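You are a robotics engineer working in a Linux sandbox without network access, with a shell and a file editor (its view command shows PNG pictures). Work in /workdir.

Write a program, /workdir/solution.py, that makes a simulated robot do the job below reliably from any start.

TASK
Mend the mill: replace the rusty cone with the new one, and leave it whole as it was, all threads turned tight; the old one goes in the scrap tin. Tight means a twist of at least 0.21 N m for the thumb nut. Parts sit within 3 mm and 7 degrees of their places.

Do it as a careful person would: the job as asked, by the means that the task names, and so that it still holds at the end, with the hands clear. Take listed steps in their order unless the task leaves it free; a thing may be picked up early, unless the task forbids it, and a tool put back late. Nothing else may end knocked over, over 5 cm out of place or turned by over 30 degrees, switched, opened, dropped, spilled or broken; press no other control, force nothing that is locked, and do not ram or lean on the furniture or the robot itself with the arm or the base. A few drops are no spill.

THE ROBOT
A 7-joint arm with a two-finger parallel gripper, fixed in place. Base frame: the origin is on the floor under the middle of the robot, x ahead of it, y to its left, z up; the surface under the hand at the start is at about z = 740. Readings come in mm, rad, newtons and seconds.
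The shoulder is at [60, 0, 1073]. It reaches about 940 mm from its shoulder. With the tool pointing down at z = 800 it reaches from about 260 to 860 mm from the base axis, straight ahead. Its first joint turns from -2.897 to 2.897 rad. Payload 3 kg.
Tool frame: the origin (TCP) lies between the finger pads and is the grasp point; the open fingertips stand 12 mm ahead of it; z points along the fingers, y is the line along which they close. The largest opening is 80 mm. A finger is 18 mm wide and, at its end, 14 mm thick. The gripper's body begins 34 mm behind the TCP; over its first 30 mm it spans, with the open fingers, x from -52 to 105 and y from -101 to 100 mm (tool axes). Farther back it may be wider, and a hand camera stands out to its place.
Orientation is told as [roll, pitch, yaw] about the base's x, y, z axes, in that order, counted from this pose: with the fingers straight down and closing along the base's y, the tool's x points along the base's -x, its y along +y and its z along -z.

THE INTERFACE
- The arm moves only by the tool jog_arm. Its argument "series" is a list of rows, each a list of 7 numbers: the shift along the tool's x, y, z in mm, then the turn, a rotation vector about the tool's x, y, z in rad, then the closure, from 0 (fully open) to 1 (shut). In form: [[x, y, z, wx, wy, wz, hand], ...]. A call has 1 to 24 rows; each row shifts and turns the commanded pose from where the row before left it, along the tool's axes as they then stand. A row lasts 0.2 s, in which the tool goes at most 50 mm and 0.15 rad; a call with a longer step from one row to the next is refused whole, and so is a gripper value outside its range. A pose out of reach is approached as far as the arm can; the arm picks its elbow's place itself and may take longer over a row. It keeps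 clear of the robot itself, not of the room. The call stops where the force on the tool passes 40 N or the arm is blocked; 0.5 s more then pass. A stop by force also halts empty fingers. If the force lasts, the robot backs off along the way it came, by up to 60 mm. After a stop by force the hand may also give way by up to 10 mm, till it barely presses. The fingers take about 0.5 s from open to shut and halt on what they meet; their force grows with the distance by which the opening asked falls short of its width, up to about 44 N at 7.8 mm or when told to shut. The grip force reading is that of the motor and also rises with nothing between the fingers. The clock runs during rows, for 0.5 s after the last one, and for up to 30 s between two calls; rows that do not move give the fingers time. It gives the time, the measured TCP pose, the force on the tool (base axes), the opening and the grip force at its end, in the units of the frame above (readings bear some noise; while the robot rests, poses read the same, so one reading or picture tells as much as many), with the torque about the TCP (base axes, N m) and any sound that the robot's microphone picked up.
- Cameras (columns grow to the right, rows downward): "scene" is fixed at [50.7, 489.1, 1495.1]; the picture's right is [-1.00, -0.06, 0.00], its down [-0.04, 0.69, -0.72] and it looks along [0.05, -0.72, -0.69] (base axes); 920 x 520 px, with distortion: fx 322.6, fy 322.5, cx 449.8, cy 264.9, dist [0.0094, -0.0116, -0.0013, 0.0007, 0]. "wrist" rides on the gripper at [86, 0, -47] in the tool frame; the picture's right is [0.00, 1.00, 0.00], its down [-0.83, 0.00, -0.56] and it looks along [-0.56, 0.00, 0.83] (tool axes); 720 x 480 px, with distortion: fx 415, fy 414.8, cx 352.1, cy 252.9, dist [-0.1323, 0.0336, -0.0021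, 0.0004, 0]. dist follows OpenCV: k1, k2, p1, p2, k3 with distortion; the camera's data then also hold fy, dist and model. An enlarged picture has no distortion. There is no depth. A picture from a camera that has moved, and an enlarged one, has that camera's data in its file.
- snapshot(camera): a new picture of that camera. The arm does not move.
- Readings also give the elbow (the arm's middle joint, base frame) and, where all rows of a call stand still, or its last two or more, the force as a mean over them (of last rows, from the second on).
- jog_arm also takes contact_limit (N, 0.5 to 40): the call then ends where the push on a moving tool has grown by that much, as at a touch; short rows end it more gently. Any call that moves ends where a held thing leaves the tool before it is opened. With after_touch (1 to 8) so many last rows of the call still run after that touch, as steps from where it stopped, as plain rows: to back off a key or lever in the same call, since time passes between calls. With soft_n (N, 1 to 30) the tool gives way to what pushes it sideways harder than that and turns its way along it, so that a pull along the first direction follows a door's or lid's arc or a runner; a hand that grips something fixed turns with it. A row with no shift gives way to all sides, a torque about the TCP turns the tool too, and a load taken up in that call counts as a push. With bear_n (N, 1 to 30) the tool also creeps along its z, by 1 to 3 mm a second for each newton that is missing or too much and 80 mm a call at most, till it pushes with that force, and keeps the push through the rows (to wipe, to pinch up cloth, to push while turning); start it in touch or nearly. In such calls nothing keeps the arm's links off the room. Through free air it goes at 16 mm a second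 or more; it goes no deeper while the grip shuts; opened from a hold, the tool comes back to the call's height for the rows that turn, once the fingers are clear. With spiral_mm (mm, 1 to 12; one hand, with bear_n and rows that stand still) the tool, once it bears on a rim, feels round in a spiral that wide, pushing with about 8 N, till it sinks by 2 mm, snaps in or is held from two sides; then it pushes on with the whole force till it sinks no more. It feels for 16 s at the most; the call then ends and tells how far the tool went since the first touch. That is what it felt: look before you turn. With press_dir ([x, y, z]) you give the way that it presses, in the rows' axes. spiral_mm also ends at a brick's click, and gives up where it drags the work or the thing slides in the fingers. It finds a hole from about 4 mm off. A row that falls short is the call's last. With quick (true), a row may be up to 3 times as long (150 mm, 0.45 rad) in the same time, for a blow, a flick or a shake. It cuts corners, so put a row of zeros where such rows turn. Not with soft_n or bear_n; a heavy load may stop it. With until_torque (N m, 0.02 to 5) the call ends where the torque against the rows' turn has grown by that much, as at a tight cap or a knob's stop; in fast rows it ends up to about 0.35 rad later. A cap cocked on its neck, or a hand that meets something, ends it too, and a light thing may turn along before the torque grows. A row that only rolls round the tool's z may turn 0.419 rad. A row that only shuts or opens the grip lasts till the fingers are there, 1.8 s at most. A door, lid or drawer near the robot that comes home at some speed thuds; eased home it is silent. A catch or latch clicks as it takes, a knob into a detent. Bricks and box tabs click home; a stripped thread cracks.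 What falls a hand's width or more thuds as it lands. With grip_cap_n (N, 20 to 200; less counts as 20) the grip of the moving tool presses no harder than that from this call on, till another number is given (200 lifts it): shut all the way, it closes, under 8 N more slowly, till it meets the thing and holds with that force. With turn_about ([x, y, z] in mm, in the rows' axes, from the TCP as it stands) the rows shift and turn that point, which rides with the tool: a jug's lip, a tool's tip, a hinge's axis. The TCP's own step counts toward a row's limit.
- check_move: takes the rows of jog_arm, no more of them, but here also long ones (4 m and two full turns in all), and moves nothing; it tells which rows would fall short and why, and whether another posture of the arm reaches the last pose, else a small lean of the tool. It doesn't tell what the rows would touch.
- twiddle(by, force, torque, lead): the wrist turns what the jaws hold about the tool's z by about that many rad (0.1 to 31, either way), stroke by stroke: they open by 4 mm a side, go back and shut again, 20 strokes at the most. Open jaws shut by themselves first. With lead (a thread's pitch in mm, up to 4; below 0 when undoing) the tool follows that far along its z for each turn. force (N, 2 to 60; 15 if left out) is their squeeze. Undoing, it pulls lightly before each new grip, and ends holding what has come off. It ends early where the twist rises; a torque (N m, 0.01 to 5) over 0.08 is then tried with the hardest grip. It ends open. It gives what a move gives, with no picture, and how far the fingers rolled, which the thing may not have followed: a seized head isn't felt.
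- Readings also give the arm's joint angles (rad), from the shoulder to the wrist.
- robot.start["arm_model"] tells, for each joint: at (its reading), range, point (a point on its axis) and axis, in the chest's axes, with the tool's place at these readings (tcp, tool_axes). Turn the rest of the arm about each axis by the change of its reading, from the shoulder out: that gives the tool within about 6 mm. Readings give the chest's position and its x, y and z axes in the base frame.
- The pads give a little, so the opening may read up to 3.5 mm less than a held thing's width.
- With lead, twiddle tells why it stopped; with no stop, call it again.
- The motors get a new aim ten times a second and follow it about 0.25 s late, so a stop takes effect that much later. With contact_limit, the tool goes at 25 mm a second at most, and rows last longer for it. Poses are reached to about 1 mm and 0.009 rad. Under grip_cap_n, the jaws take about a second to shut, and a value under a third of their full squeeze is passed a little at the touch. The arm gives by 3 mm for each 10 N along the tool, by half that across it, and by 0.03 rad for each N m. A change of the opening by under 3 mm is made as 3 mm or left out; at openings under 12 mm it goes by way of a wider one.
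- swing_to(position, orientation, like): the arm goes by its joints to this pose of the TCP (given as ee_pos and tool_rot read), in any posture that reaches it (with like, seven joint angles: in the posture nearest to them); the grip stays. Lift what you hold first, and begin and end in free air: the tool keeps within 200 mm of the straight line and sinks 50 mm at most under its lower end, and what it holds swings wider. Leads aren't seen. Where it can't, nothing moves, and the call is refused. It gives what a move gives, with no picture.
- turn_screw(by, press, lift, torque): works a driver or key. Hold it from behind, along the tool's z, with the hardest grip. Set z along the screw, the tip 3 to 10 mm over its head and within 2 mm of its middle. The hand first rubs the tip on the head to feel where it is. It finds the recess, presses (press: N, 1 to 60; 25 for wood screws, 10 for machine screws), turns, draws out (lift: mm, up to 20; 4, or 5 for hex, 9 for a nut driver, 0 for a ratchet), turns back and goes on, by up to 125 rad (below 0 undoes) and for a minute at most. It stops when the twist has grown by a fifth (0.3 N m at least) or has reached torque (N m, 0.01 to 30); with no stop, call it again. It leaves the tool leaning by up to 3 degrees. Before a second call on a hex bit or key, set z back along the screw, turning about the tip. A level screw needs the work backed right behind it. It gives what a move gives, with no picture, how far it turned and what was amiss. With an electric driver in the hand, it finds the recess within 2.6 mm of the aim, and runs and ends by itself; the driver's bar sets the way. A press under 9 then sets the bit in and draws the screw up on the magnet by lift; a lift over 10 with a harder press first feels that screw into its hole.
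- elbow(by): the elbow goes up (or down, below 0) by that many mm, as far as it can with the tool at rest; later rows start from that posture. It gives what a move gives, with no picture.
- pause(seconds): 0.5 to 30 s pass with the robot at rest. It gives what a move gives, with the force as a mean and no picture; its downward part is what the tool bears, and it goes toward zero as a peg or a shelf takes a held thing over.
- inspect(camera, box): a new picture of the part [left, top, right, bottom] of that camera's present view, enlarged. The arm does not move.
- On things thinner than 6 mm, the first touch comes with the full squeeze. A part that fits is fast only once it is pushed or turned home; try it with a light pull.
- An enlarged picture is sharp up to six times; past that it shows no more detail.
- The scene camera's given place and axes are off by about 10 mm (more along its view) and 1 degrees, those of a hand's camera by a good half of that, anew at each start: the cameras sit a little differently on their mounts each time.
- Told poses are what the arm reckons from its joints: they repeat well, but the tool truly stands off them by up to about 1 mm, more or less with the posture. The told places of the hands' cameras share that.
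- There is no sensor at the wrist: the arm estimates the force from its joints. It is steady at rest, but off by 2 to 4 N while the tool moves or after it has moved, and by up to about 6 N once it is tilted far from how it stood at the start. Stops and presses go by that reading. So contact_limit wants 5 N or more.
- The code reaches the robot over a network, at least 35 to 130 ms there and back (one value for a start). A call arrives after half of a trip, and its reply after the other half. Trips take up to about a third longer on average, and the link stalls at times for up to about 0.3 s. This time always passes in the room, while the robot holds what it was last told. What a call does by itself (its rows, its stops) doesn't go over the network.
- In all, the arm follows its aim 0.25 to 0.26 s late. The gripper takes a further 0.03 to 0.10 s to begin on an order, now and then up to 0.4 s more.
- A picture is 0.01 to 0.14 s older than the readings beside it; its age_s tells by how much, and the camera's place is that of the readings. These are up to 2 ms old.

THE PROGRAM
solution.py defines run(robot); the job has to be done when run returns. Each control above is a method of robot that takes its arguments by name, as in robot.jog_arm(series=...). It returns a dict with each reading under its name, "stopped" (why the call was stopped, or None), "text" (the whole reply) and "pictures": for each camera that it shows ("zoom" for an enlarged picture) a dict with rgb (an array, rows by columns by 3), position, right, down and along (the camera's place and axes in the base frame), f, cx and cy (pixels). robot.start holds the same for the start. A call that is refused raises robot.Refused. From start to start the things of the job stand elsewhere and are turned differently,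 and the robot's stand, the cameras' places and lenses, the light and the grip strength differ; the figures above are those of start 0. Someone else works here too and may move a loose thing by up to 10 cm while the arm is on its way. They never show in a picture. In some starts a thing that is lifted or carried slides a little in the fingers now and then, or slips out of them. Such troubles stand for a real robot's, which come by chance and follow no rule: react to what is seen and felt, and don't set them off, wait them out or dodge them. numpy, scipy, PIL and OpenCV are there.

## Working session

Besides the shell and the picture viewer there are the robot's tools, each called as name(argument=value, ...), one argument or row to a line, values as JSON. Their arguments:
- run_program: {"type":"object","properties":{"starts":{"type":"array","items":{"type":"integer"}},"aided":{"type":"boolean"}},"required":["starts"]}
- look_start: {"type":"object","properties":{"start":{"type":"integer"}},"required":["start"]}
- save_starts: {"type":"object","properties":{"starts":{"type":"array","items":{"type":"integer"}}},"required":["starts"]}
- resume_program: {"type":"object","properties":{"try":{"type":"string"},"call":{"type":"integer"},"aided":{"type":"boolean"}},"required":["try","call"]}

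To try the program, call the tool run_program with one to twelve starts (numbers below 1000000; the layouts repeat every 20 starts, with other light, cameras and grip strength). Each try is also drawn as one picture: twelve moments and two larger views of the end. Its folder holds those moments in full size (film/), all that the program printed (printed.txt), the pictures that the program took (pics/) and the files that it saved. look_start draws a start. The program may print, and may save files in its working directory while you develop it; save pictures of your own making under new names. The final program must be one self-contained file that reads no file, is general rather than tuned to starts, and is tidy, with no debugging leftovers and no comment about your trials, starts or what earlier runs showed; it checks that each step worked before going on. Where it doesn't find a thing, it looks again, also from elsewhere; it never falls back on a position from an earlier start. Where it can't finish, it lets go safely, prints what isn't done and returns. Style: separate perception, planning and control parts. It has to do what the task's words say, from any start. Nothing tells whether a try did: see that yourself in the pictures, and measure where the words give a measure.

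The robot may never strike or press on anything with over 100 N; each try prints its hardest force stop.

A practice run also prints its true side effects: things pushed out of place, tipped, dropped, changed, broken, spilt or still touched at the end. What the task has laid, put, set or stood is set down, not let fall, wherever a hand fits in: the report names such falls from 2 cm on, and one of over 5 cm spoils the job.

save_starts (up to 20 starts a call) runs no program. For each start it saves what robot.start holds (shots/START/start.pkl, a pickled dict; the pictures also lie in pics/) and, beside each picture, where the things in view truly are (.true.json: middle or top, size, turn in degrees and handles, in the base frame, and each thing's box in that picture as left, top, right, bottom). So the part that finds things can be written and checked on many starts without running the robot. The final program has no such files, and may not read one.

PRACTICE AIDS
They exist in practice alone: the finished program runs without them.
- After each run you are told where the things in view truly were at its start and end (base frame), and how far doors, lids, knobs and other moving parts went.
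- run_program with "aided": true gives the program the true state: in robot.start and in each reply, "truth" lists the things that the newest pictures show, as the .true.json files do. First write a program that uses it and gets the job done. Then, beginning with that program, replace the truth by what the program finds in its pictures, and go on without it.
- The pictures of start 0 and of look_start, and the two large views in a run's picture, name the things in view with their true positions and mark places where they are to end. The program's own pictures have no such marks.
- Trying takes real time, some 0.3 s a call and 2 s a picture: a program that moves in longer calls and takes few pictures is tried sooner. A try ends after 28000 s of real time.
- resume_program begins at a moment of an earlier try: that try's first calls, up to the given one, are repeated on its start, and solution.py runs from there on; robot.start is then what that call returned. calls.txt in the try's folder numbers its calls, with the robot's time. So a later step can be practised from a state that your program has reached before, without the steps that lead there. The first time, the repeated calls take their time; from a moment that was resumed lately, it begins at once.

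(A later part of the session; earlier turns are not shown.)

```bash
cd /workdir; cat src/3_plan.py
```

```text
# ======================================================================================
# Planning
# ======================================================================================
# A stance of the hand is (x, y, z, yaw, lean, roll): the middle of its pads and how it is turned.
# A grip is the pose of a held part in the tool's frame.

SHOULDER = np.array([60.0, 0.0, 1073.0])
UPPER_ARM, FOREARM, FOREARM_KINK, WRIST_OFFSET, WRIST_BACK = 326.6, 392.8, 0.21, 88.0, 207.0
MID_TWIST = 0.785              # yaw against the arm's heading in the middle of the last joint's range
CAMERA, SIGHT = np.array([86.0, 0.0, -47.0]), np.array([-0.49, 0.0, 0.872])
POINTING_DOWN = frame(turn=(0, np.pi, 0))
TURNS = span(-np.pi, np.pi, np.pi / 12)[1:]
LEANS = np.radians([-30, -20, -10, 0, 7, 15, 30, 42, 50, 58])
DEEPEST = SHAFT_TOP - 99       # with the pads any lower, the camera's strut lands on the shaft ...
DODGE = 0.1                    # ... unless the hand rolls this far aside
BALL = Lathe(((26, -44), (50, -15), (50, 15))).surface(12)


def tool_pose(stance):
    x, y, z, yaw, lean, roll = stance
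    return (standing(x, y, z, yaw) @ frame(turn=(roll, 0, 0)) @ frame(turn=(0, lean + np.pi, 0))
            @ frame((0, 0, -PAD_AHEAD)))


def wound(yaw, position):
    """The same yaw, counted as the wrist has to wind to it."""
    middle = heading(position[:3] - SHOULDER) + MID_TWIST
    return middle + wrap(yaw - middle)


def stance_of(tool):
    pads = apply(tool, (0, 0, PAD_AHEAD))
    yaw, roll, lean = Rotation.from_matrix((tool @ POINTING_DOWN)[:3, :3]).as_euler("ZXY")
    return np.array([*pads, wound(yaw, pads), lean, roll])


def stance_at(pads, yaw, lean, roll=0.0):
    return np.array([*pads, wound(yaw, pads), lean, roll])


def raised(stance, by):
    return stance + [0, 0, by, 0, 0, 0]


def between(start, goal, step, turn):
    """Evenly spaced stances after the start, up to the goal."""
    count = max(1, np.linalg.norm((goal - start)[:3]) / step, np.linalg.norm((goal - start)[3:]) / turn)
    return np.linspace(start, goal, int(np.ceil(count)) + 1)[1:]


def turning(start, goal):
    return 0.3 * np.linalg.norm((goal - start)[3:])


def posture(stance):
    """The hand's root, the wrist, the elbow and the forearm's axis when the elbow is up."""
    tool = tool_pose(stance)
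    along = tool[:3, 2]
    root = tool[:3, 3] - WRIST_BACK * along
    axis = flat(heading(root - SHOULDER))
    for _ in range(4):
        offset = axis - (axis @ along) * along
        wrist = root - WRIST_OFFSET * offset / np.linalg.norm(offset)
        line = wrist - SHOULDER
        out, reach = flat(heading(line)), np.linalg.norm(line)
        cosine = (reach ** 2 + FOREARM ** 2 - UPPER_ARM ** 2) / (2 * reach * FOREARM)
        pitch = np.arcsin(line[2] / reach) - np.arccos(min(cosine, 1))
        axis = out * np.cos(pitch - FOREARM_KINK) + UP * np.sin(pitch - FOREARM_KINK)
    return root, wrist, wrist - FOREARM * (out * np.cos(pitch) + UP * np.sin(pitch)), axis


def stretch(stance):
    """How far the arm is toward each of its limits: 0 is at ease, 1 is at the limit."""
    root, wrist, _, axis = posture(stance)
    x, y, z = tool_pose(stance)[:3, :3].T
    reach, bend = np.linalg.norm(wrist - SHOULDER), np.arccos(axis @ z)
    twist = abs(wrap(np.arctan2((wrist - root) @ y, (wrist - root) @ x) - MID_TWIST))
    yaw = stance[3] - heading(stance[:3] - SHOULDER)
    ranges = ((reach, 630, 712), (reach, 360, 270), (bend, 0.7, 0.15), (twist, 2.3, 2.8),
              (yaw, -1.9, -2.3), (yaw, 2.9, 3.5))
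    return np.maximum([(value - easy) / (limit - easy) for value, easy, limit in ranges], 0)


def strain(stance, allowed=1.0):
    """A cost that grows as the arm nears its limits, and is infinite past them."""
    shares = stretch(stance)
    return np.inf if np.any(shares > allowed) else 2 * np.sum(shares ** 2)


def hand_points(opening):
    return np.vstack([skin(HAND, 8), finger(-1, round(opening)), finger(1, round(opening))])


def arm_points(stance, points):
    """Points of the arm's end in the room; `points` are those that ride with the tool."""
    root, wrist, elbow, _ = posture(stance)
    balls = [BALL + centre for centre in (root, wrist, *np.linspace(wrist, elbow, 7)[1:4])]
    return np.vstack([apply(tool_pose(stance), points), *balls])


def lowest(pose, points):
    return apply(pose, points)[:, 2].min()


def cheapest(options, extra):
    """The (cost, option) of least cost, to which extra(option) is added as seldom as will do."""
    best = np.inf, None
    for cost, option in sorted(options, key=lambda entry: entry[0]):
        if cost >= best[0]:
            break
        cost += extra(option)
        if cost < best[0]:
            best = cost, option
    return best


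class Room:
    """The free space over the table: for some margins, a map of the heights to stay over."""
    MARGINS = ((15, 12, 0), (8, 5, 1), (3, 0, 3))      # beside, above, and the cost of having no more

    def __init__(self, scene, without=()):
        self.cell = scene.cell
        heights = np.maximum(scene.clutter(), scene.tops(set(scene.poses) - set(without)))
        self.floors = [scene.table + cv2.dilate(heights + above * (heights > 0), disc(beside))
                       for beside, above, _ in self.MARGINS]

    def shortfall(self, points):
        """How far these points have to rise to be well clear."""
        return max(0.0, (self.floors[0][self.cell(points)] - points[:, 2]).max())

    def cramp(self, points):
        cells = self.cell(points)
        for floor, (_, _, cost) in zip(self.floors, self.MARGINS):
            if np.all(floor[cells] <= points[:, 2] + 0.5):
                return cost
        return np.inf


class Planner:
    """Chooses stances and paths. Those that the arm has failed at are shunned from then on."""

    def __init__(self, scene):
        self.scene = scene
        self.failed = []

    def cost(self, stance, points, room):
        cost = strain(stance)
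        if cost < np.inf:
            cost += room.cramp(arm_points(stance, points))
        return cost + sum(4 for other in self.failed
                          if np.linalg.norm((stance - other) * [1, 1, 0.2, 150, 150, 0]) < 60)

    def hover(self, stance, points, least=25.0):
        """The stance over this one from which the hand is free to travel."""
        return raised(stance, max(least, Room(self.scene).shortfall(arm_points(stance, points))))

    def route(self, start, goal, points, level):
        """The corners of a clear path, or None. With `level` the hand keeps to its lean on the way."""
        room = Room(self.scene)
        middle = (start + goal)[:3] / 2
        allowed = np.maximum(stretch(start) + 0.1, 1.05)
        options = [(0.0, [])]
        for back in (0, 100, 200):
            spot = middle - back * flat(heading(middle - SHOULDER))
            easy = heading(spot - SHOULDER) + MID_TWIST + np.array([-2.3, 2.3])
            for lean in (1,) if level else (1, 0):
                vias = [np.array([*spot, np.clip(end[3], *easy), lean * end[4], 0]) for end in (start, goal)]
                options.append((1 + back / 100, vias))

        def lifted(vias):
            corners = [start, *vias, goal]
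            path = np.vstack([between(a, b, 10, 0.06) for a, b in zip(corners, corners[1:])])
            needs = [(stance[2], room.shortfall(arm_points(stance, points))) for stance in path]
            height = max((z + need for z, need in needs if need > 0.5), default=0)
            return [raised(corner, max(0, height - corner[2])) for corner in corners] + [goal]

        def worst_strain(vias):
            corners = lifted(vias)
            path = np.vstack([between(a, b, 40, 0.15) for a, b in zip(corners, corners[1:])])
            return 0.5 * max(strain(stance, allowed) for stance in path)

        _, vias = cheapest(options, worst_strain)
        return None if vias is None else lifted(vias)

    def vantage(self, target, distance, current, points, wish=None):
        """A stance from which the camera has a free view of a point, turned about as wished."""
        room = Room(self.scene)
        wish = current if wish is None else wish
        sight = CAMERA + span(0, distance - 90, 10)[:, None] * SIGHT
        options = []
        for turn, lean, farther in grid(TURNS, sorted({0.0, LEAN / 2, LEAN, wish[4]}), (0, 30, 70, 130)):
            tool = tool_pose((0, 0, 0, wish[3] + turn, lean, 0))
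            stance = stance_at(target - apply(tool, CAMERA + (distance + farther) * SIGHT), wish[3] + turn, lean)
            options.append((3 * turning(wish, stance) + farther / 100, stance))
        return cheapest(options, lambda stance: self.cost(stance, np.vstack([points, sight]), room))[1]

    # ---- taking a part

    def takings(self, part, pose, for_mill):
        """Ways to take a part that lies at a pose, as (cost, (stance, opening, width))."""
        on_shaft = self.scene.is_on_shaft(pose)
        level = self.scene.levels(part.middle(pose)[None])[0]
        if on_shaft or for_mill:
            (x, z, width), leans = part.hold, (part.lean,)
        else:
            (x, z, width), leans = part.handle, LEANS[1:-2] if is_upright(pose) else LEANS
        pads = apply(pose, (x, 0, z))
        roll = DODGE if on_shaft and pads[2] < self.scene.table + DEEPEST else 0.0
        if abs(pose[2, 2]) < 0.9:
            yaws = [(heading(pose[:, 2]) + turn, 0) for turn in (0, np.pi)]
        elif part is CRANK and x == 0:
            yaws = [(heading(pose[:, 0]) + turn + skew, turn / 2 + abs(skew))
                    for turn in (0, np.pi) for skew in (-0.2, -0.1, 0, 0.1, 0.2)]
        else:
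            yaws = [(heading(pose[:, 0]) + turn, 0) for turn in TURNS]
        for lean in leans:
            tips = lowest(tool_pose((*pads, 0, lean, 0)), finger(1, width))
            rise = max(0.0, level + 1.5 - tips)
            for yaw, cost in yaws:
                stance = stance_at(pads + rise * UP, yaw, lean, roll)
                for spare in (18, 9):
                    yield cost + rise / 5 + (18 - spare) / 9, (stance, min(width + spare, 79), width)

    def taking(self, part, for_mill, current, pose=None):
        """The cost and best (stance, opening, width) for taking a part; for_mill asks for the seating grip."""
        scene = self.scene
        pose = scene.poses[part] if pose is None else pose
        on_shaft = scene.is_on_shaft(pose)
        room = Room(scene, [part, MILL, *scene.parts(SEATED, ON_SHAFT)] if on_shaft else [part])

        def extra(option):
            stance, opening, _ = option
            cost = self.cost(stance, hand_points(opening), room)
            if cost == np.inf or on_shaft:
                return cost
            grip = np.linalg.inv(tool_pose(stance)) @ pose
            if for_mill:
                seating = stance_of(scene.seat(part) @ np.linalg.inv(grip))
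                return cost + min(strain(seating), np.inf if part is CRANK else 1.5)
            if any(solid.inside(apply(grip, part.bulk)).any() for solid in HAND):
                return np.inf
            return cost + min(setting[0] for setting in settings(part, grip))

        options = [(cost + turning(current, option[0]), option)
                   for cost, option in self.takings(part, pose, for_mill)]
        return cheapest(options, extra)

    # ---- putting a part down

    def free_spots(self, part):
        """Spots on the table that have room for a part, with their costs."""
        scene = self.scene
        mill = scene.poses[MILL][:2, 3]
        spots = around(mill, 520, 20)
        free = (scene.clutter() == 0) & (scene.tops(scene.poses) == 0)
        gaps = CELL * cv2.distanceTransform(free.astype(np.uint8), cv2.DIST_L2, 5)[scene.cell(spots)]
        gaps -= np.ptp(part.bulk[:, 0]) / 2
        costs = np.hypot(*(spots - mill).T) / 150 + np.maximum(60 - gaps, 0) / 15
        costs += np.maximum(np.hypot(*(spots - SHOULDER[:2]).T) - np.hypot(*(mill - SHOULDER[:2])), 0) / 40
        for thing, berth in ((MILL, 160), (TIN, 130), (NEW_CONE, 135)):
            if thing in scene.poses:
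                costs += np.maximum(berth - np.hypot(*(spots - scene.middle(thing)[:2]).T), 0) / 10
        return [(cost, np.array([*spot, scene.table])) for cost, spot in zip(costs[gaps > 15], spots[gaps > 15])]

    def putting(self, part, grip, place, current, regrip=False):
        """The best stance for setting a held part down on the table or in the tin, or None.

        With `regrip`, the grip that seats the part has to be possible there afterwards."""
        scene = self.scene
        room = Room(scene)
        points = np.vstack([hand_points(min(part.hold[2] + 10, 79)), apply(grip, part.bulk)])
        ways = sorted(settings(part, grip), key=lambda setting: setting[0])
        if place == IN_TIN:
            spots = [(np.hypot(*offset) / 20, apply(scene.poses[TIN], (*offset, TIN_FLOOR)))
                     for offset in grid(span(-20, 20, 10), span(-20, 20, 10))]
        else:
            spots, ways = self.free_spots(part), ways[:1]
        options = []
        for (tilt_cost, lean, offset), turn in ((way, turn) for way in ways for turn in TURNS):
            yaw = current[3] + turn
            shift = apply(standing(0, 0, 0, yaw), offset)
            for cost, spot in spots:
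                stance = stance_at(spot + shift, yaw, lean)
                options.append((cost + tilt_cost + 0.3 * abs(stance[3] - current[3]), stance))

        def extra(stance):
            cost = self.cost(stance, points, room)
            pose = tool_pose(stance) @ grip
            if cost < np.inf and regrip and is_upright(pose):
                cost += max(0.0, self.taking(part, True, stance, pose)[0] - 1.5)
            return cost

        return cheapest(options, extra)[1]

    def seating(self, part, grip, current):
        """The best stance in which a held part would be on its seat, or None."""
        scene = self.scene
        room = Room(scene, [MILL, *scene.parts(SEATED, ON_SHAFT)])
        options = []
        for turn in TURNS if part.period == 0 else (0.0,):
            stance = stance_of(scene.seat(part) @ frame(turn=(0, 0, turn)) @ np.linalg.inv(grip))
            options.append((turning(current, stance) + (turn != 0), stance))
        return cheapest(options, lambda stance: self.cost(stance, hand_points(part.hold[2] + 18), room))[1]


def settings(part, grip):
    """Ways to set a held part down, as (cost, lean, where the pads are from the spot at yaw 0).

    The cost counts how far the part is from upright and how far it has yet to sink."""
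    righting = wrap(np.arctan2(grip[0, 2], -grip[2, 2]))
    for lean in (*LEANS, np.clip(righting, LEANS[0], LEANS[-1])):
        tool = tool_pose((0, 0, 0, 0, lean, 0))
        pose = tool @ grip
        foot = lowest(pose, part.bulk)
        gap = max(0.0, foot - lowest(tool, hand_points(part.hold[2])) + 1)
        if gap < 14:
            yield 3 * np.arccos(min(pose[2, 2], 1)) + gap / 12, lean, np.array([*-part.middle(pose)[:2], gap - foot])


def level_stance(stance, part, grip, level):
    """The height of the pads at which the held part or the hand comes down on a level."""
    tool = tool_pose(stance)
    return stance[2] + level - min(lowest(tool @ grip, part.bulk), lowest(tool, hand_points(part.hold[2])) - 1)
```

```bash
cd /workdir; cat src/4_job.py
```

```text
# ======================================================================================
# Control
# ======================================================================================

TABLE = 740.0
PITCH, TIGHT = 1.25, 0.35      # the nut's thread, and the twist to which it is turned (0.21 N m is asked)
SQUEEZE = 30.0


class Mishap(Exception):
    """A step went wrong in a way that another try may mend."""


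class DeadEnd(Exception):
    """The job can't be finished."""


class Arm:
    """Moves in terms of stances. `aim` is the commanded stance, `stance` the measured one."""

    def __init__(self, robot):
        self.robot = robot
        self.aim = None
        self.note(robot.start)
        self.aim = self.stance
        self.closure = float(np.clip(1 - self.width / 80, 0, 1))

    def note(self, reply):
        turn = Rotation.from_euler("xyz", reply["tool_rot"]).as_rotvec()
        self.tool = frame(reply["ee_pos"], turn) @ POINTING_DOWN
        self.stance = stance_of(self.tool)
        if self.aim is not None and abs(self.stance[4]) > 0.1:
            self.stance[3] = self.aim[3] + wrap(self.stance[3] - self.aim[3])
        self.width, self.squeeze = reply["width"], reply["gripper_force"]
        self.stopped = reply["stopped"] or ""
        if self.stopped:
            self.aim = self.stance
        return reply

    def rows(self, stances):
        poses = [tool_pose(stance) for stance in (self.aim, *stances)]
        steps = [np.linalg.inv(a) @ b for a, b in zip(poses, poses[1:])]
        return [[*map(float, step[:3, 3]), *map(float, Rotation.from_matrix(step[:3, :3]).as_rotvec()), self.closure]
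                for step in steps]

    def can_follow(self, corners):
        stances = np.vstack([between(a, b, 150, 0.5) for a, b in zip([self.aim, *corners], corners)])
        return "would fall short" not in self.robot.check_move(series=self.rows(stances)[:24])

    def move(self, goal, step=30.0, **options):
        """Go straight toward a stance; returns why the arm was stopped on the way, if it was."""
        rows = self.rows([*between(self.aim, goal, step, 0.13), goal])
        self.aim = goal
        for first in range(0, len(rows), 24):
            self.note(self.robot.jog_arm(series=rows[first:first + 24], **options))
            if self.stopped:
                break
        return self.stopped

    def go(self, goal, step=30.0, **options):
        """Get to a stance, making up for what the arm falls short by."""
        for _ in range(2):
            if self.move(goal, step, **options):
                raise Mishap(f"the arm was {self.stopped}")
            error = self.stance - goal
            if np.linalg.norm(error[:3]) < 3 and np.abs(error[3:]).max() < 0.03:
                return
            self.aim = self.stance
        raise Mishap("the arm fell short of its aim")

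    def ease(self, goal, limit=9.0):
        """Get to a stance slowly, stopping at any touch; the second leg makes up for the first one's lag."""
        way = np.linalg.norm((goal - self.aim)[:3])
        if way > 14:
            self.go(goal + (self.aim - goal) * 7 / way, 5.0, contact_limit=limit)
        self.aim = self.stance
        self.go(goal, 3.0, contact_limit=limit)

    def feel(self, goal, limit=6.0):
        """Creep toward a stance; True if something was touched on the way."""
        return bool(self.move(goal, 1.3, contact_limit=limit))

    def hand(self, opening, cap=200.0):
        self.closure = float(np.clip(1 - opening / 80, 0, 1))
        self.note(self.robot.jog_arm(series=[[0, 0, 0, 0, 0, 0, self.closure]] * 2, grip_cap_n=cap))

    def holds(self, width):
        return self.closure == 1 and self.squeeze > 5 and -5 < self.width - width < 3

    def twiddle(self, turn, torque):
        """Turn what lies between the jaws along the nut's thread; returns how far the fingers rolled."""
        reply = self.note(self.robot.twiddle(by=turn, lead=float(np.copysign(PITCH, turn)), force=20, torque=torque))
        self.aim = self.stance
        self.closure = 1.0 if self.squeeze > 5 else float(np.clip(1 - self.width / 80, 0, 1))
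        return abs(reply["fingers rolled"])

    def search_down(self):
        """Bear down lightly and feel round for the way in."""
        down = [float(v) for v in -self.tool[2, :3]]
        self.note(self.robot.jog_arm(series=[[0, 0, 0, 0, 0, 0, self.closure]] * 3,
                                     bear_n=8, spiral_mm=5, press_dir=down))
        self.aim = self.stance

    def wait(self, seconds):
        self.note(self.robot.pause(seconds=seconds))

    def picture(self):
        return self.robot.snapshot(camera="wrist")["pictures"]["wrist"]


class Job:
    """The steps of the job, each checked by sight or by feel."""

    def __init__(self, robot):
        self.arm = Arm(robot)
        self.mount = np.eye(4)
        self.scene = self.planner = None
        self.home = set(STACK) - {CRANK}       # parts that are known to be on their seats
        self.part = None           # what the hand holds
        self.grip = None           # its pose in the tool's frame ...
        self.seen = None           # ... and that pose as the pictures have it
        self.grip_width = 0.0
        self.for_mill = False      # whether it can be seated in that grip

    # ---- looking and getting about

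    def points(self):
        """Points on the hand and on what it holds, in the tool's frame."""
        load = [apply(self.grip, self.part.bulk)] if self.part else []
        return np.vstack([hand_points(self.arm.width), *load])

    def picture(self, margin=6):
        fingers = [apply(self.arm.tool, finger(side, round(self.arm.width))) for side in (-1, 1)]
        return View(self.arm.picture(), self.mount).without(*fingers, margin=margin)

    def look(self):
        """A picture of the table; it first takes in whether a held part has slid in the fingers."""
        view = self.picture()
        if self.part:
            self.check_hold()
            seen = held_pose(view, self.part, self.arm.tool, self.seen)
            if seen is not None and np.linalg.norm((seen - self.seen)[::2, 3]) > 1.0:
                self.grip = frame((seen - self.seen)[:3, 3] * [1, 0, 1]) @ self.grip
                self.seen = seen
            view = view.without(apply(self.arm.tool @ self.seen, self.part.bulk), margin=8)
        self.scene.add_to_map(view)
        return view

    def check_hold(self):
        if not self.arm.holds(self.grip_width):
            raise Mishap(f"the {self.part.name} has left the fingers")

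    def travel(self, goal):
        corners = self.planner.route(self.arm.aim, goal, self.points(), level=self.part is not None)
        if corners is None or not self.arm.can_follow(corners):
            self.planner.failed.append(goal)
            raise Mishap("the arm has no way there")
        for corner in corners:
            if np.abs((corner - self.arm.aim) * [1, 1, 1, 100, 100, 100]).max() > 1:
                self.arm.go(corner)

    def face(self, target, distance, wish=None):
        """Bring the camera to where it has a free view of a point."""
        stance = self.planner.vantage(target, distance, self.arm.aim, self.points(), wish)
        if stance is None:
            raise Mishap("there is no place to look from")
        self.travel(stance)

    def withdraw(self):
        """Rise straight up till the hand and what it holds are free."""
        self.arm.go(self.planner.hover(self.arm.aim, self.points()), 5.0, contact_limit=14.0)

    def survey(self):
        """Find the mill, calibrate the camera on it, and map the table with the tin and the new cone."""
        for y in (150, -100, 380, -330):
            self.arm.go(raised(self.arm.aim, max(0, TABLE + 330 - self.arm.aim[2])))
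            self.arm.go(np.array([430, y, TABLE + 360, 0, 0, 0]))
            first = self.picture(30)
            spots = around((620, y), 520, 6)
            found = search(first, mill_with(STACK), np.column_stack([spots, np.full(len(spots), TABLE)]), 6)
            if found and self.study(first, found[0]):
                return
        raise DeadEnd("the mill was not found")

    def study(self, first, mill):
        """Look round a likely mill and at the table in front of it; False if it isn't the mill."""
        self.scene = Scene(mill)
        self.planner = Planner(self.scene)
        self.scene.add_to_map(first)
        ahead = heading(mill[:3, 3] - SHOULDER)
        middle = mill[:3, 3] + 80 * UP
        views = []
        for target, distance, turn, lean in (
                (mill[:3, 3] + (-220, 170, 0), 450, 0, 0), (mill[:3, 3] + (-220, -170, 0), 450, 0, 0),
                (middle, 350, -1.4, 0), (middle, 300, -1.57, LEAN), (middle, 350, 0, 0),
                (middle, 350, 1.4, 0), (middle, 300, 1.57, LEAN), (middle, 300, 2.5, LEAN)):
            try:
                self.face(target, distance, stance_at(target, ahead + turn, lean))
            except Mishap:
                continue
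            views.append(self.picture(30))
        close = views[2:]
        if len(close) < 4:
            return False
        mill = calibrate(close, mill)
        if np.median([support(view, mill_with(STACK).solids, mill)[0] for view in close]) < 0.5:
            self.mount[:] = np.eye(4)
            return False
        self.scene = scene = Scene(mill)
        self.planner = Planner(scene)
        for view in (first, *views):
            scene.add_to_map(view)
        scene.clear_map_under(MILL)
        scene.note_crank(close)
        for thing in (TIN, NEW_CONE):
            scene.locate([first, *views], thing)
            if thing not in scene.poses:
                self.find(thing)
            scene.clear_map_under(thing)
        return True

    def find(self, thing):
        """Look for a thing round where it was last seen, then farther and farther off."""
        scene = self.scene
        last = scene.middle(thing if thing in scene.poses else MILL)
        if isinstance(thing, Part):
            scene.poses.pop(thing, None)
        spots = scene.poses[MILL][:3, 3] + grid((-280, -90, 100), (-400, -200, 0, 200, 400), (0,))
        spots = sorted(spots, key=lambda spot: np.linalg.norm(spot - last))
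        for spot in (np.array([*last[:2], scene.table]), *spots):
            for side in (-1, 1):
                try:
                    self.face(spot, 380, stance_at(spot, heading(spot - SHOULDER) + side * 1.4, LEAN))
                    if any(self.check_sighting(thing, pose) for pose in scene.candidates(self.look(), thing, spot)):
                        return
                except Mishap:
                    self.recover()
        raise DeadEnd(f"the {thing.name} was not found")

    def check_sighting(self, thing, pose):
        """Note a thing's pose if a closer picture from another side bears it out."""
        scene = self.scene
        before = dict(scene.poses)
        scene.put(thing, pose)
        wish = self.arm.aim.copy()
        wish[3:5] = wish[3] + np.sign(heading(wish[:3] - SHOULDER) - wish[3]), 0
        self.face(scene.middle(thing), 210 if isinstance(thing, Part) else 320, wish)
        if scene.confirm(self.look(), thing) and np.linalg.norm(scene.middle(thing) - thing.middle(pose)) < 8:
            scene.clear_map_under(thing)
            return True
        scene.poses = before
        return False

    def check(self, thing, view):
        """Bring a thing's pose up to date, finding it anew if need be; True if it hasn't moved."""
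        before = self.scene.poses[thing]
        if not self.scene.confirm(view, thing):
            self.find(thing)
            return False
        return np.linalg.norm((self.scene.poses[thing] - before)[:2, 3]) < 8

    def inspect(self, part, wish=None):
        """Take a close look at a part; True if it is where it was thought to be.

        The height of a part on the shaft shows only from the side; one that is known to be home isn't doubted."""
        scene = self.scene
        at_mill = scene.is_on_shaft(scene.poses[part])
        trusted = at_mill and part in self.home
        if at_mill and not trusted:
            wish = (self.arm.aim if wish is None else wish) * [1, 1, 1, 1, 0, 0]
        self.face(scene.middle(part), 230 if at_mill else 190, wish)
        view = self.look()
        return (not at_mill or self.check(MILL, view)) and (trusted or self.check(part, view))

    # ---- taking a part

    def plan_taking(self, part, goal):
        seatable = goal == SEATED and is_upright(self.scene.poses[part])
        for self.for_mill in (True, False) if seatable else (False,):
            _, plan = self.planner.taking(part, self.for_mill, self.arm.aim)
            if plan is not None:
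                return plan
        self.find(part)
        raise Mishap(f"the hand has no room to take the {part.name}")

    def take(self, part, goal):
        scene, arm = self.scene, self.arm
        if part not in scene.poses:
            self.find(part)
        if not any(self.inspect(part, self.plan_taking(part, goal)[0]) for _ in range(4)):
            raise Mishap(f"the {part.name} was never where it had been seen")
        if scene.place_of(part) == goal and is_upright(scene.poses[part]):
            return
        stance, opening, width = self.plan_taking(part, goal)
        self.home.discard(part)
        arm.hand(opening)
        self.travel(self.planner.hover(stance, self.points()))
        try:
            arm.ease(stance)
        except Mishap:
            self.planner.failed.append(stance)
            raise
        on_shaft = scene.is_on_shaft(scene.poses[part])
        grip = np.linalg.inv(arm.tool) @ scene.poses[part]
        grip = frame((0, -(np.linalg.inv(arm.tool) @ tool_pose(stance))[1, 3], 0)) @ grip
        if part is NUT and on_shaft:
            self.unscrew(stance)
        else:
            arm.hand(0, SQUEEZE)
        if not arm.holds(width):
            raise Mishap(f"the fingers missed the {part.name}")
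        del scene.poses[part]
        self.part, self.grip, self.grip_width = part, grip, width
        if stance[5]:
            self.roll_back(stance)
        seen = held_pose(self.picture(), part, arm.tool, self.grip)
        self.seen = self.grip if seen is None else seen
        self.withdraw()

    def roll_back(self, stance):
        """Lift a part that was taken with a rolled hand till the hand has room to stand straight."""
        clear = np.array([*stance[:2], self.scene.table + DEEPEST + 2, *stance[3:]])
        self.arm.go(clear, 3.0, contact_limit=14.0)
        straight = clear * [1, 1, 1, 1, 1, 0]
        self.arm.go(straight, contact_limit=14.0)
        self.grip = np.linalg.inv(tool_pose(stance * [1, 1, 1, 1, 1, 0])) @ tool_pose(stance) @ self.grip

    def unscrew(self, stance):
        """Turn the nut off its thread; ends holding it."""
        arm = self.arm
        top = self.scene.table + NUT.seat + NUT.hold[1] + 8.5
        turned = 0.0
        for _ in range(6):
            turned += arm.twiddle(-31, 0.6)
            if arm.holds(NUT.hold[2]):
                arm.hand(0, SQUEEZE)
                return
            at_end = turned > 38 or arm.stopped
            arm.hand(NUT.hold[2] + 12)
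            centred = np.array([*stance[:2], min(arm.stance[2], top), arm.stance[3], 0, 0])
            arm.ease(centred)
            for _ in range(3 if at_end else 0):
                arm.hand(0, SQUEEZE)
                if not arm.feel(raised(centred, 10), 7.0):
                    return
                arm.hand(NUT.hold[2] + 12)
                arm.ease(centred)
        raise Mishap("the thumb nut does not come off")

    # ---- putting a part down

    def lower(self, stance):
        """Lower the held part till it touches at about this stance; returns how much higher that was."""
        if not self.arm.move(raised(stance, 9), 5.0, contact_limit=8.0):
            self.arm.feel(raised(stance, -6))
        self.check_hold()
        return self.arm.stance[2] - stance[2]

    def release(self, pose):
        """Let go of the held part, which is to come to rest at this pose, and rise."""
        part, self.part = self.part, None
        self.scene.poses[part] = pose
        self.arm.hand(min(self.arm.width + 14, 80))
        self.withdraw()

    def set_down(self, place, regrip=False):
        """Set the held part down on the table or in the tin, and see where it has come to rest."""
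        scene, part = self.scene, self.part

        def plan():
            stance = self.planner.putting(part, self.grip, place, self.arm.aim, regrip)
            if stance is None:
                raise Mishap(f"there is no room to put the {part.name} {place}")
            return stance

        if place == IN_TIN:
            for _ in range(3):
                self.face(scene.middle(TIN), 260, plan())
                if self.check(TIN, self.look()):
                    break
        stance = plan()
        self.travel(self.planner.hover(stance, self.points()))
        self.look()
        stance[2] = level_stance(stance, part, self.grip, scene.levels(stance[None])[0])
        if self.lower(stance) > 12:
            self.planner.failed.append(stance)
            raise Mishap(f"the {part.name} met something on the way down")
        pose = self.arm.tool @ self.grip
        middle = part.middle(pose)
        spot = np.array([*middle[:2], scene.levels(middle[None])[0]])
        self.release(part.resting(0.0, heading(pose[:, 0]), spot) if pose[2, 2] > 0.6 else pose)
        self.inspect(part)

    def plan_seating(self):
        stance = self.planner.seating(self.part, self.grip, self.arm.aim)
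        if stance is None:
            self.for_mill = False
            raise Mishap(f"the {self.part.name} can't be seated in this grip")
        return stance

    def seat(self):
        """Put the held part on the shaft and see that it is home."""
        scene, arm, part = self.scene, self.arm, self.part
        for _ in range(3):
            self.travel(raised(self.planner.hover(self.plan_seating(), self.points()), 10))
            if self.check(MILL, self.look()):
                break
        stance = self.plan_seating()
        meeting = raised(stance, SHAFT_TOP - part.seat - part.entry)
        self.travel(self.planner.hover(stance, self.points()))
        arm.ease(raised(meeting, 4))
        entered = raised(meeting, -4.5 if part is NUT else -7)
        if arm.feel(entered):
            self.work_in(entered)
        early = max(0.0, scene.table + DEEPEST + 2 - stance[2])
        rest = 6.5 if part is NUT else early
        stance = np.array([*arm.aim[:2], stance[2] + rest, *stance[3:]])
        if early > 6:
            if arm.move(stance, 5.0, contact_limit=8.0):
                self.work_in(stance)
        elif (arm.feel(raised(stance, -5)) if part is NUT else self.lower(stance) > 7) and part is not NUT:
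            self.work_in(stance)
        self.check_hold()
        if part is NUT:
            self.tighten()
        self.release(arm.tool @ self.grip if part is CRANK else scene.seat(part))
        self.inspect(part)

    def work_in(self, stance):
        """Work a part that has caught on an edge down to this stance."""
        self.check_hold()
        self.arm.search_down()
        if self.arm.stance[2] > stance[2] + 3.5:
            self.arm.feel(np.array([*self.arm.aim[:2], stance[2] - 2, *self.arm.aim[3:]]))
        if self.arm.stance[2] > stance[2] + 3.5:
            raise Mishap(f"the {self.part.name} does not go down the shaft")

    def tighten(self):
        """Turn the nut that sits on the shaft's tip down till it is tight."""
        arm, seat = self.arm, self.scene.seat(NUT)
        self.part, self.scene.poses[NUT] = None, seat
        height = seat[2, 3] + NUT.hold[1]
        for _ in range(5):
            arm.hand(NUT.hold[2] + 12)
            arm.ease(np.array([*seat[:2, 3], np.clip(arm.stance[2], height, height + 6.5), arm.stance[3], 0, 0]))
            arm.twiddle(31, TIGHT)
            if "torque asked" in arm.stopped:
                self.part = NUT
                return
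        raise Mishap("the thumb nut does not get tight")

    # ---- the job

    def recover(self):
        """Get the hand free after a mishap."""
        arm = self.arm
        arm.wait(1.5)
        arm.aim = arm.stance
        if self.part and not arm.holds(self.grip_width):
            self.part = None
        if not self.part and arm.closure == 1:
            arm.hand(min(arm.width + 14, 80))
        arm.move(self.planner.hover(arm.aim, self.points(), 0.0), 5.0, contact_limit=14.0)

    def bring(self, part, goal):
        """Get a part onto the table, into the tin or onto its seat, by way of the table if need be."""
        scene = self.scene
        for _ in range(9):
            try:
                if not self.part:
                    self.take(part, goal)
                if self.part and goal == SEATED and self.for_mill:
                    self.seat()
                elif self.part:
                    self.set_down(IN_TIN if goal == IN_TIN else ON_TABLE, regrip=goal == SEATED)
                if scene.place_of(part) == goal:
                    return
            except Mishap as mishap:
                print(f"Trying again: {mishap}.")
                self.recover()
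        raise DeadEnd(f"the {part.name} is not {goal}")


STEPS = (*((part, ON_TABLE) for part in STACK[:0:-1]), (OLD_CONE, IN_TIN),
         *((part, SEATED) for part in (NEW_CONE, *STACK[1:])))


def run(robot):
    job = Job(robot)
    job.survey()
    for part, goal in STEPS:
        job.bring(part, goal)
    print("done")
```

```bash
cd /workdir; cat dev/mk.sh dev/spy.py dev/res.py dev/ed.py dev/P.py dev/p1.py
```

```text
#!/bin/bash
# mk.sh [extra files]: build solution.py from the pieces
cd /workdir; python3 - "$@" <<'P'
import sys,glob
s='\n\n\n'.join(open(f).read().strip('\n') for f in sorted(glob.glob('src/[0-9]*.py')))+'\n'
open('solution.py','w').write(s+''.join(open(f).read() for f in sys.argv[1:]))
P
python3 -m py_compile solution.py


# ---------------- dev wrapper ----------------
import time as _time, traceback as _tb, json as _json, pickle as _pk
np.set_printoptions(precision=1, suppress=True, linewidth=200)
_LOG = open('log.txt', 'w'); _TR = {}; _S = {'t': 0, 'n': 0, 'pic': 0, 'job': None}
_NAMES = {'thumb nut': 'thumb nut', 'crank': 'mill crank', 'hopper with its lid': 'seed hopper', 'feed worm': 'feed worm', 'housing': 'mill housing',
          'grinding ring': 'grinding ring', 'new cone': 'cone', 'rusty cone': 'rusty cone', 'scrap tin': 'scrap tin'}
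_MID = {'thumb nut': (0, 0, 9), 'crank': (31, 0, 17), 'hopper with its lid': (0, 0, 28), 'feed worm': (0, 0, 27.5), 'housing': (0, 0, 26),
        'grinding ring': (0, 0, 13), 'new cone': (0, 0, 12), 'rusty cone': (0, 0, 12), 'scrap tin': (0, 0, 4)}
def L(*a):
    print('%6.1f #%d' % (_S['t'], _S['n']), *a, file=_LOG, flush=True)
def _err(th, pose):
    t = _TR.get(_NAMES.get(th.name))
    if t is None: return ''
    return 'err %s tilt %s/%.0f yaw %s/%.0f%s' % (apply(pose, _MID[th.name]) - t['centre'], t.get('tilt'), np.degrees(np.arccos(min(1, pose[2, 2]))), t.get('yaw'), np.degrees(heading(pose[:, 0])), '' if t['n'] >= _S['n'] - 1 else ' OLD')
class _Proxy:
    def __init__(s, r): s._r = r; s.start = r.start; s.Refused = r.Refused
    def __getattr__(s, name):
        f = getattr(s._r, name)
        def call(**kw):
            rep = f(**kw); _S['n'] += 1; _S['t'] = rep.get('time', _S['t'])
            for t in rep.get('truth', []):
                if 'centre' in t: _TR[t['name']] = dict(t, n=_S['n'])
            if name == 'snapshot': _S['pic'] += 1
            elif name == 'check_move':
                if 'would fall short' in rep: L('   check_move', str(rep['would fall short'])[:300])
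            else:
                o = {k: v for k, v in kw.items() if k != 'series'}
                L('     .', name, len(kw.get('series', [])), o or '', rep['ee_pos'], rep['tool_rot'], 'F', rep['wrist_force'], 'w', rep['width'], 'g', rep['gripper_force'], (rep['stopped'] or '')[:140], rep.get('fingers rolled', ''), rep.get('heard', ''))
            return rep
        return call
def _wrap(cls, name, before=None, after=None):
    f = getattr(cls, name)
    def g(s, *a, **k):
        if before: before(s, *a, **k)
        r = f(s, *a, **k)
        if after: after(s, r, *a, **k)
        return r
    setattr(cls, name, g)
for _n in ('take', 'set_down', 'seat', 'find', 'bring', 'work_in', 'recover', 'tighten', 'unscrew'):
    _wrap(Job, _n, lambda s, *a, _n=_n, **k: L('==', _n, *[getattr(x, 'name', x) for x in a]))
def _conf(s, r, view, th):
    p = s.poses.get(th); look = mill_with(s.parts(SEATED)) if th is MILL else th
    L('  confirm', th.name, r, 'pic', _S['pic'], *(() if p is None else (p[:3, 3], 'sup %.2f' % support(view, look.solids, p)[0], s.place_of(th) if isinstance(th, Part) else '%.1f' % np.degrees(heading(p[:, 0])), _err(th, p))))
_wrap(Scene, 'confirm', after=_conf)
_hp = held_pose
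def held_pose(view, part, tool, grip):
    r = _hp(view, part, tool, grip)
    L('  held', part.name, 'pic', _S['pic'], 'NONE' if r is None else 'moved %s sup %.2f %s' % ((r - grip)[:3, 3], support(view, part.solids, tool @ r)[0], _err(part, tool @ r)), '| nominal', _err(part, tool @ _S['job'].grip).split('tilt')[0])
    return r
def _dump(s, *a, **k):
    sc = s.scene; _pk.dump(({t.name: p for t, p in sc.poses.items()}, sc.corner, np.packbits(sc.bare), sc.crank_turn, s.mount), open('state%d.pkl' % _S['n'], 'wb'))
_wrap(Job, 'bring', _dump)
_wrap(Job, '__init__', lambda s, r: _S.update(job=s))
_print = print
def print(*a, **k):
    _print(*a, **k)
    if 'file' not in k: L('PRINT', *a)
_RESUME = None
def _load(s):
    global STEPS
    f, step, n = _RESUME; _S['n'] = n
    poses, corner, bare, ct, mount = _pk.loads(f); names = {t.name: t for t in (*STACK, NEW_CONE, TIN, MILL)}
    sc = Scene(poses['mill']); sc.corner = corner; axes = [span(st, st + 1280, CELL) for st in corner]; sc.cells = grid(*axes, [sc.table]).reshape(len(axes[0]), -1, 3)
    sc.poses = {names[k]: p for k, p in poses.items()}; sc.bare = np.unpackbits(bare)[:sc.bare.size].reshape(sc.bare.shape); sc.crank_turn = ct
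    s.scene = sc; s.planner = Planner(sc); s.mount[:] = mount; s.home &= set(sc.parts(SEATED)); STEPS = STEPS[step:]
_run = run
def run(robot):
    t0 = _time.process_time()
    if _RESUME: Job.survey = _load
    try: _run(_Proxy(robot))
    except Exception as e:
        L(_tb.format_exc()); _print('CRASH', repr(e)[:200], _tb.format_exc().split('\n')[-4])
    L('cpu', _time.process_time() - t0)
import sys,zlib,base64,re
run,step=sys.argv[1],int(sys.argv[2])
import glob,os
sys.path.insert(0,'/workdir/dev')
lines=[l for l in open(glob.glob(f'/workdir/runs/{run}*')[0]+'/log.txt') if '== bring' in l]
l=lines[step] ; n=int(re.search(r'#(\d+)',l).group(1)); first=int(sys.argv[3]) if len(sys.argv)>3 else 0
d=glob.glob(f'/workdir/runs/{run}*')[0]
b=base64.b64encode(zlib.compress(open(f'{d}/state{n}.pkl','rb').read())).decode()
open('/workdir/dev/resume.py','w').write(f"\nimport zlib,base64\n_RESUME=(zlib.decompress(base64.b64decode('{b}')),{step+first},{n})\n")
print(l.strip()); print(os.path.basename(d),n); print(open(d+'/calls.txt').read().split('\n')[n-1])
def sub(f,*pairs):
    f='/workdir/src/'+f; s=open(f).read()
    for a,b in pairs:
        assert s.count(a)==1,(f,a,s.count(a)); s=s.replace(a,b)
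    open(f,'w').write(s)
def swap(f,start,end,new):
    f='/workdir/src/'+f; s=open(f).read(); assert s.count(start)==1,(start,s.count(start)); i=s.index(start); j=s.index(end,i+1) if end else len(s)
    open(f,'w').write(s[:i]+new+s[j:])
import sys,glob,json,time,os
os.environ['OPENBLAS_NUM_THREADS']='1'
sys.path.insert(0,'/workdir/dev')
for f in sorted(glob.glob('/workdir/src/[0-9]*.py')): exec(compile(open(f).read(),f,'exec'))
np.set_printoptions(precision=2,suppress=True,linewidth=200)
def loadpic(f):
    d=json.load(open(f[:-4]+'.json')); d['rgb']=cv2.imread(f)[:,:,::-1].copy(); return d
def runpics(d): return [loadpic(f) for f in sorted(glob.glob(d+'/pics/*wrist.png'))]
def draw(view,bodies,z=2,crop=None,size=None):
    im=cv2.resize(view.rgb,None,fx=z,fy=z,interpolation=cv2.INTER_CUBIC); allp=[]
    im[cv2.resize(view.clear,None,fx=z,fy=z)<0.5]//=2
    for solids,pose in bodies:
        _,px,n=image_edges(view,solids,np.linalg.inv(view.pose)@pose,4.0); allp.append(px)
        for p in px: cv2.circle(im,tuple(((p+0.5)*z*8-4).round().astype(int)),7,(0,255,255),-1,cv2.LINE_AA,3)
    if crop is not None:
        p=allp[0]; c=(p.min(0)+p.max(0))/2*z; h=int((np.ptp(p,axis=0).max()/2+crop)*z)
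        im=cv2.getRectSubPix(im,(2*h,2*h),tuple(map(float,c)))
    return cv2.resize(im,size,interpolation=cv2.INTER_AREA) if size else im
def show(ims,cols,out='/workdir/v/a.png'):
    ims=list(ims)
    while len(ims)%cols: ims.append(ims[0]*0)
    cv2.imwrite(out,np.vstack([np.hstack(ims[i:i+cols]) for i in range(0,len(ims),cols)])[:,:,::-1])
NOM=np.eye(4); NOM[:3,:3]=Rotation.from_matrix(np.array([[0,1,0],[-0.827,0,-0.5625],[-0.5625,0,0.827]]).T).as_matrix(); NOM[:3,3]=(85.8,0,-47.3)
def nofingers(v,w=80,margin=6):
    t=v.told@np.linalg.inv(NOM); return v.without(*(apply(t,finger(sd,w)) for sd in(-1,1)),margin=margin)
import pickle
def state(f):
    poses,corner,bare,ct,mount=pickle.load(open(f,'rb')); names={t.name:t for t in (*STACK,NEW_CONE,TIN,MILL)}
    sc=Scene(poses['mill']); sc.corner=corner; axes=[span(st,st+1280,CELL) for st in corner]; sc.cells=grid(*axes,[sc.table]).reshape(len(axes[0]),-1,3)
    sc.poses={names[k]:p for k,p in poses.items()}; sc.bare=np.unpackbits(bare)[:sc.bare.size].reshape(sc.bare.shape); sc.crank_turn=ct; return sc,mount
from P import *
import pickle
def load(s):
    m,t,c,k,bare,mount=pickle.load(open(f'sc{s}.pkl','rb')); sc=Scene(m); sc.bare=bare.copy(); sc.poses[TIN]=t; sc.poses[NEW_CONE]=c
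    sc.crank_turn=heading(k[:,0])-heading(m[:,0]); sc.poses[CRANK]=sc.seat(CRANK); return sc
def pic(sc):
    h=np.maximum(sc.clutter(),sc.tops(sc.poses)); return np.dstack([np.clip(h*1.2+(h>0)*50,0,255)]*3).astype(np.uint8)[80:480,100:540]
if __name__=='__main__':
  ims=[]
  for s in map(int,sys.argv[1:]):
    sc=load(s); pl=Planner(sc); cur=stance_at((560,200,1050),0.5,0); t0=time.time(); out=[]
    def go(g,pts,level=False):
        global cur
        r=pl.route(cur,g,pts,level)
        if r is None: out.append('NOROUTE')
        elif len(r)>3: out.append('via')
        cur=g
    def move(part,place):
        fm=place==SEATED; o=pl.taking(part,fm,cur)[1]; re=False
        if o is None and fm: o=pl.taking(part,False,cur)[1]; re=True; place=ON_TABLE
        if o is None: out.append(part.name+' NO TAKE'); return False
        st,op,_=o; pts=hand_points(op); v=pl.vantage(sc.middle(part),190,cur,pts,st)
        if v is None: out.append('NOVANT')
        else: go(v,pts)
        go(pl.hover(st,pts),pts); grip=np.linalg.inv(tool_pose(st))@sc.poses.pop(part)
        pts=np.vstack([hand_points(part.hold[2]),apply(grip,part.bulk)]); globals()['cur']=pl.hover(st,pts)
        p=pl.seating(part,grip,cur) if place==SEATED else pl.putting(part,grip,place,cur,re)
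        if p is None: out.append(part.name+' NO PUT'); return False
        go(pl.hover(p,pts),pts,True); sc.poses[part]=tool_pose(p)@grip
        az=lambda q:q[3]-heading(q[:3]-SHOULDER)
        out.append('%s[%.1f/%.1f s%.1f>%.1f/%.1f s%.1f]'%(part.name[:4]+('*' if re else ''),az(st),st[4],strain(st),az(p),p[4],strain(p))); return move(part,SEATED) if re else True
    ok=all(move(p,ON_TABLE) for p in STACK[:0:-1]) and move(OLD_CONE,IN_TIN); ims.append(pic(sc))
    ok=ok and all(move(p,SEATED) for p in (NEW_CONE,*STACK[1:]))
    print(s,ok,round(time.time()-t0),' '.join(out))
  show(ims,4)
```

```bash
cd /workdir; grep -v '     \. ' runs/024_start0/log.txt | head -150; ls runs/024_start0; nproc
```

```text
  33.6 #27 == bring thumb nut on the table
  33.6 #27 == take thumb nut on the table
  57.2 #30   confirm mill True pic 10 [660.2 224.3 740. ] sup 0.69 -0.3 
  57.2 #30   confirm thumb nut True pic 10 [660.2 224.3 910. ] sup 0.71 seated err [ 0.2 -0.7  0. ] tilt 0/0 yaw -90.0/-0
  64.0 #35 == unscrew [660.2 224.3 921.5   2.9   0.    0. ]
 267.1 #44   held thumb nut pic 11 moved [ 3.4  0.5 -2.6] sup 0.72 err [1.7 2.  3. ] tilt 0/0 yaw 160.0/71 | nominal err [-0.5 -0.6  0.4] 
 269.1 #45 == set_down on the table
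 274.0 #49   held thumb nut pic 12 moved [-2.7  0.2  2.1] sup 0.68 err [ 1.  -0.5  1.2] tilt 0/0 yaw 130.0/41 | nominal err [ 0.1 -0.2  0.6] 
 283.7 #56   confirm thumb nut True pic 13 [561.2 405.  740. ] sup 0.85 on the table err [1.2 0.  0. ] tilt 0/0 yaw 130.0/41
 283.7 #56 == bring crank on the table
 283.7 #56 == take crank on the table
 293.3 #60   confirm mill True pic 14 [660.8 225.5 740. ] sup 0.68 -0.2 
 293.3 #60   confirm crank True pic 14 [660.8 225.5 898.6] sup 0.59 seated err [ 0.4 -0.2 -0.1] tilt 8/7 yaw -90.0/-91
 301.6 #67   held crank pic 15 NONE | nominal err [ 0.  -0.2  0. ] 
 304.3 #68 == set_down on the table
 309.3 #72   held crank pic 16 NONE | nominal err [ 0.2  0.1 -0.5] 
 318.8 #79   confirm crank True pic 17 [701.5  -3.7 740. ] sup 0.62 on the table err [0.7 0.3 0. ] tilt 0/0 yaw -91.0/-91
 318.8 #79 == bring hopper with its lid on the table
 318.8 #79 == take hopper with its lid on the table
 322.9 #82   confirm mill True pic 18 [660.2 224.9 740. ] sup 0.76 -0.2 
 322.9 #82   confirm hopper with its lid True pic 18 [660.2 224.9 821.9] sup 0.71 seated err [ 0.2 -0.1 -2.1] tilt 0/0 yaw -90.0/-0
 331.4 #89   held hopper with its lid pic 19 moved [0.2 0.2 0.3] sup 0.75 err [ 0.  -0.8 -3.1] tilt 0/0 yaw -90.0/-0 | nominal err [-0.1 -1.2 -3. ] 
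 337.1 #90 == set_down on the table
 341.6 #94   held hopper with its lid pic 20 moved [-0.2  0.1 -0.4] sup 0.61 err [ 0.9 -0.9 -3.5] tilt 0/0 yaw -90.0/-0 | nominal err [ 0.6 -0.9 -3.5] 
 351.8 #101   confirm hopper with its lid True pic 21 [500.6 144.4 740. ] sup 0.52 on the table err [ 0.6 -0.6  0. ] tilt 0/0 yaw -89.0/-0
 351.8 #101 == bring feed worm on the table
 351.8 #101 == take feed worm on the table
 355.3 #104   confirm mill True pic 22 [660.4 224.6 740. ] sup 0.71 -0.2 
 355.3 #104   confirm feed worm True pic 22 [660.4 224.6 833.6] sup 0.34 on the shaft err [ 0.4 -0.4 16.1] tilt 0/0 yaw -90.0/-0
 366.1 #111   held feed worm pic 23 moved [2.7 0.3 4.8] sup 0.46 err [-1.   4.5 14.5] tilt 0/1 yaw -90.0/-0 | nominal err [ 0.1 -0.7 16.3] 
 371.3 #112 == set_down on the table
 373.3 #114 PRINT Trying again: the arm was stopped in row 4: the held thing left the tool; the commanded pose is now the measured one.
 373.3 #114 == recover
 377.5 #117 == take feed worm on the table
 377.5 #117 == find feed worm
 387.1 #123   confirm feed worm True pic 25 [685.9 404.7 754. ] sup 0.28 in the tin err [236.3  32.9   4. ] tilt 90/90 yaw 102.0/86
 395.5 #127   confirm feed worm True pic 26 [711.4 403.9 744. ] sup 0.30 in the tin err [234.4  33.9  21.5] tilt 90/0 yaw 102.0/0
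 398.1 #130   confirm feed worm True pic 27 [713.4 387.7 740. ] sup 0.27 on the table err [236.4  17.7  17.5] tilt 90/0 yaw 102.0/0
 400.4 #133   confirm feed worm True pic 28 [732.3 403.5 744. ] sup 0.28 in the tin err [255.3  33.5  21.5] tilt 90/0 yaw 102.0/0
 402.7 #136   confirm feed worm True pic 29 [776.4 405.9 754. ] sup 0.44 in the tin err [271.9  34.9   4. ] tilt 90/90 yaw 102.0/-88
 402.7 #136 PRINT Trying again: the feed worm was never where it had been seen.
 402.7 #136 == recover
 406.3 #138 == take feed worm on the table
 413.0 #142   confirm feed worm True pic 30 [751.6 450.  754. ] sup 0.41 in the tin err [275.5  52.5   4. ] tilt 90/90 yaw 102.0/2
 413.0 #142 == find feed worm
 422.5 #148   confirm feed worm True pic 32 [764.  397.4 754. ] sup 0.39 in the tin err [286.6  54.9   4. ] tilt 90/90 yaw 102.0/-179
 422.5 #148 PRINT Trying again: the hand has no room to take the feed worm.
 422.5 #148 == recover
 426.1 #150 == take feed worm on the table
 427.6 #153   confirm feed worm True pic 33 [764.9 395.5 754. ] sup 0.46 in the tin err [286.7  53.    4. ] tilt 90/90 yaw 102.0/-178 OLD
 437.1 #159 PRINT Trying again: the fingers missed the feed worm.
 437.1 #159 == recover
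 442.5 #162 == take feed worm on the table
 444.4 #165   confirm feed worm True pic 34 [753.7 396.1 754. ] sup 0.41 in the tin err [275.3  53.6   4. ] tilt 90/90 yaw 102.0/-177 OLD
 444.4 #165 == find feed worm
 452.4 #171   confirm feed worm True pic 36 [664.5 305.1 750. ] sup 0.23 on the table err [215.  -65.1   0. ] tilt 90/90 yaw 102.0/90
 452.4 #171 PRINT Trying again: the hand has no room to take the feed worm.
 452.4 #171 == recover
 455.9 #173 == take feed worm on the table
 455.9 #173 == find feed worm
 464.1 #179   confirm feed worm True pic 38 [682.7 479.6 744. ] sup 0.32 in the tin err [205.7 109.6  21.5] tilt 90/0 yaw 102.0/0
 464.1 #179 PRINT Trying again: the hand has no room to take the feed worm.
 464.1 #179 == recover
 467.9 #181 == take feed worm on the table
 470.3 #184   confirm feed worm True pic 39 [675.3 483.4 754. ] sup 0.33 in the tin err [225.8 114.6   4. ] tilt 90/90 yaw 102.0/92 OLD
 476.6 #187   confirm feed worm True pic 40 [686.2 479.9 744. ] sup 0.35 in the tin err [209.2 109.9  21.5] tilt 90/0 yaw 102.0/0 OLD
 479.0 #190   confirm feed worm True pic 41 [684.6 481.8 744. ] sup 0.33 in the tin err [207.6 111.8  21.5] tilt 90/0 yaw 102.0/0
 488.2 #196 PRINT Trying again: the fingers missed the feed worm.
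 488.2 #196 == recover
 494.1 #199 == take feed worm on the table
 496.2 #202   confirm feed worm True pic 42 [686.7 481.1 744. ] sup 0.32 in the tin err [209.7 111.1  21.5] tilt 90/0 yaw 102.0/0
 505.3 #208 PRINT Trying again: the fingers missed the feed worm.
 505.3 #208 == recover
 511.1 #211 == take feed worm on the table
 513.5 #214   confirm feed worm True pic 43 [682.5 433.8 754. ] sup 0.32 in the tin err [205.1  91.3   4. ] tilt 90/90 yaw 102.0/-179 OLD
 518.2 #217   confirm feed worm True pic 44 [663.5 482.7 754. ] sup 0.37 in the tin err [214.  113.7   4. ] tilt 90/90 yaw 102.0/92 OLD
 522.6 #220   confirm feed worm True pic 45 [688.2 481.4 744. ] sup 0.35 in the tin err [211.2 111.4  21.5] tilt 90/0 yaw 102.0/0 OLD
 525.2 #223   confirm feed worm True pic 46 [690.6 489.2 754. ] sup 0.34 in the tin err [214.1  91.7   4. ] tilt 90/90 yaw 102.0/1 OLD
 525.2 #223 PRINT Trying again: the feed worm was never where it had been seen.
 525.2 #223 == recover
 528.9 #225 Traceback (most recent call last):
  File "solution.py", line 1605, in run
    try: _run(_Proxy(robot))
         ~~~~^^^^^^^^^^^^^^^
  File "solution.py", line 1538, in run
    job.bring(part, ON_TABLE)
    ~~~~~~~~~^^^^^^^^^^^^^^^^
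  File "solution.py", line 1579, in g
    r = f(s, *a, **k)
  File "solution.py", line 1579, in g
    r = f(s, *a, **k)
  File "solution.py", line 1531, in bring
    raise DeadEnd(f"the {part.name} is not {goal}")
<run_path>.DeadEnd: the feed worm is not on the table

 528.9 #225 cpu 76.659606751
calls.txt
film
film.png
log.txt
pics
printed.txt
solution.py
state101.pkl
state27.pkl
state56.pkl
state79.pkl
2
```

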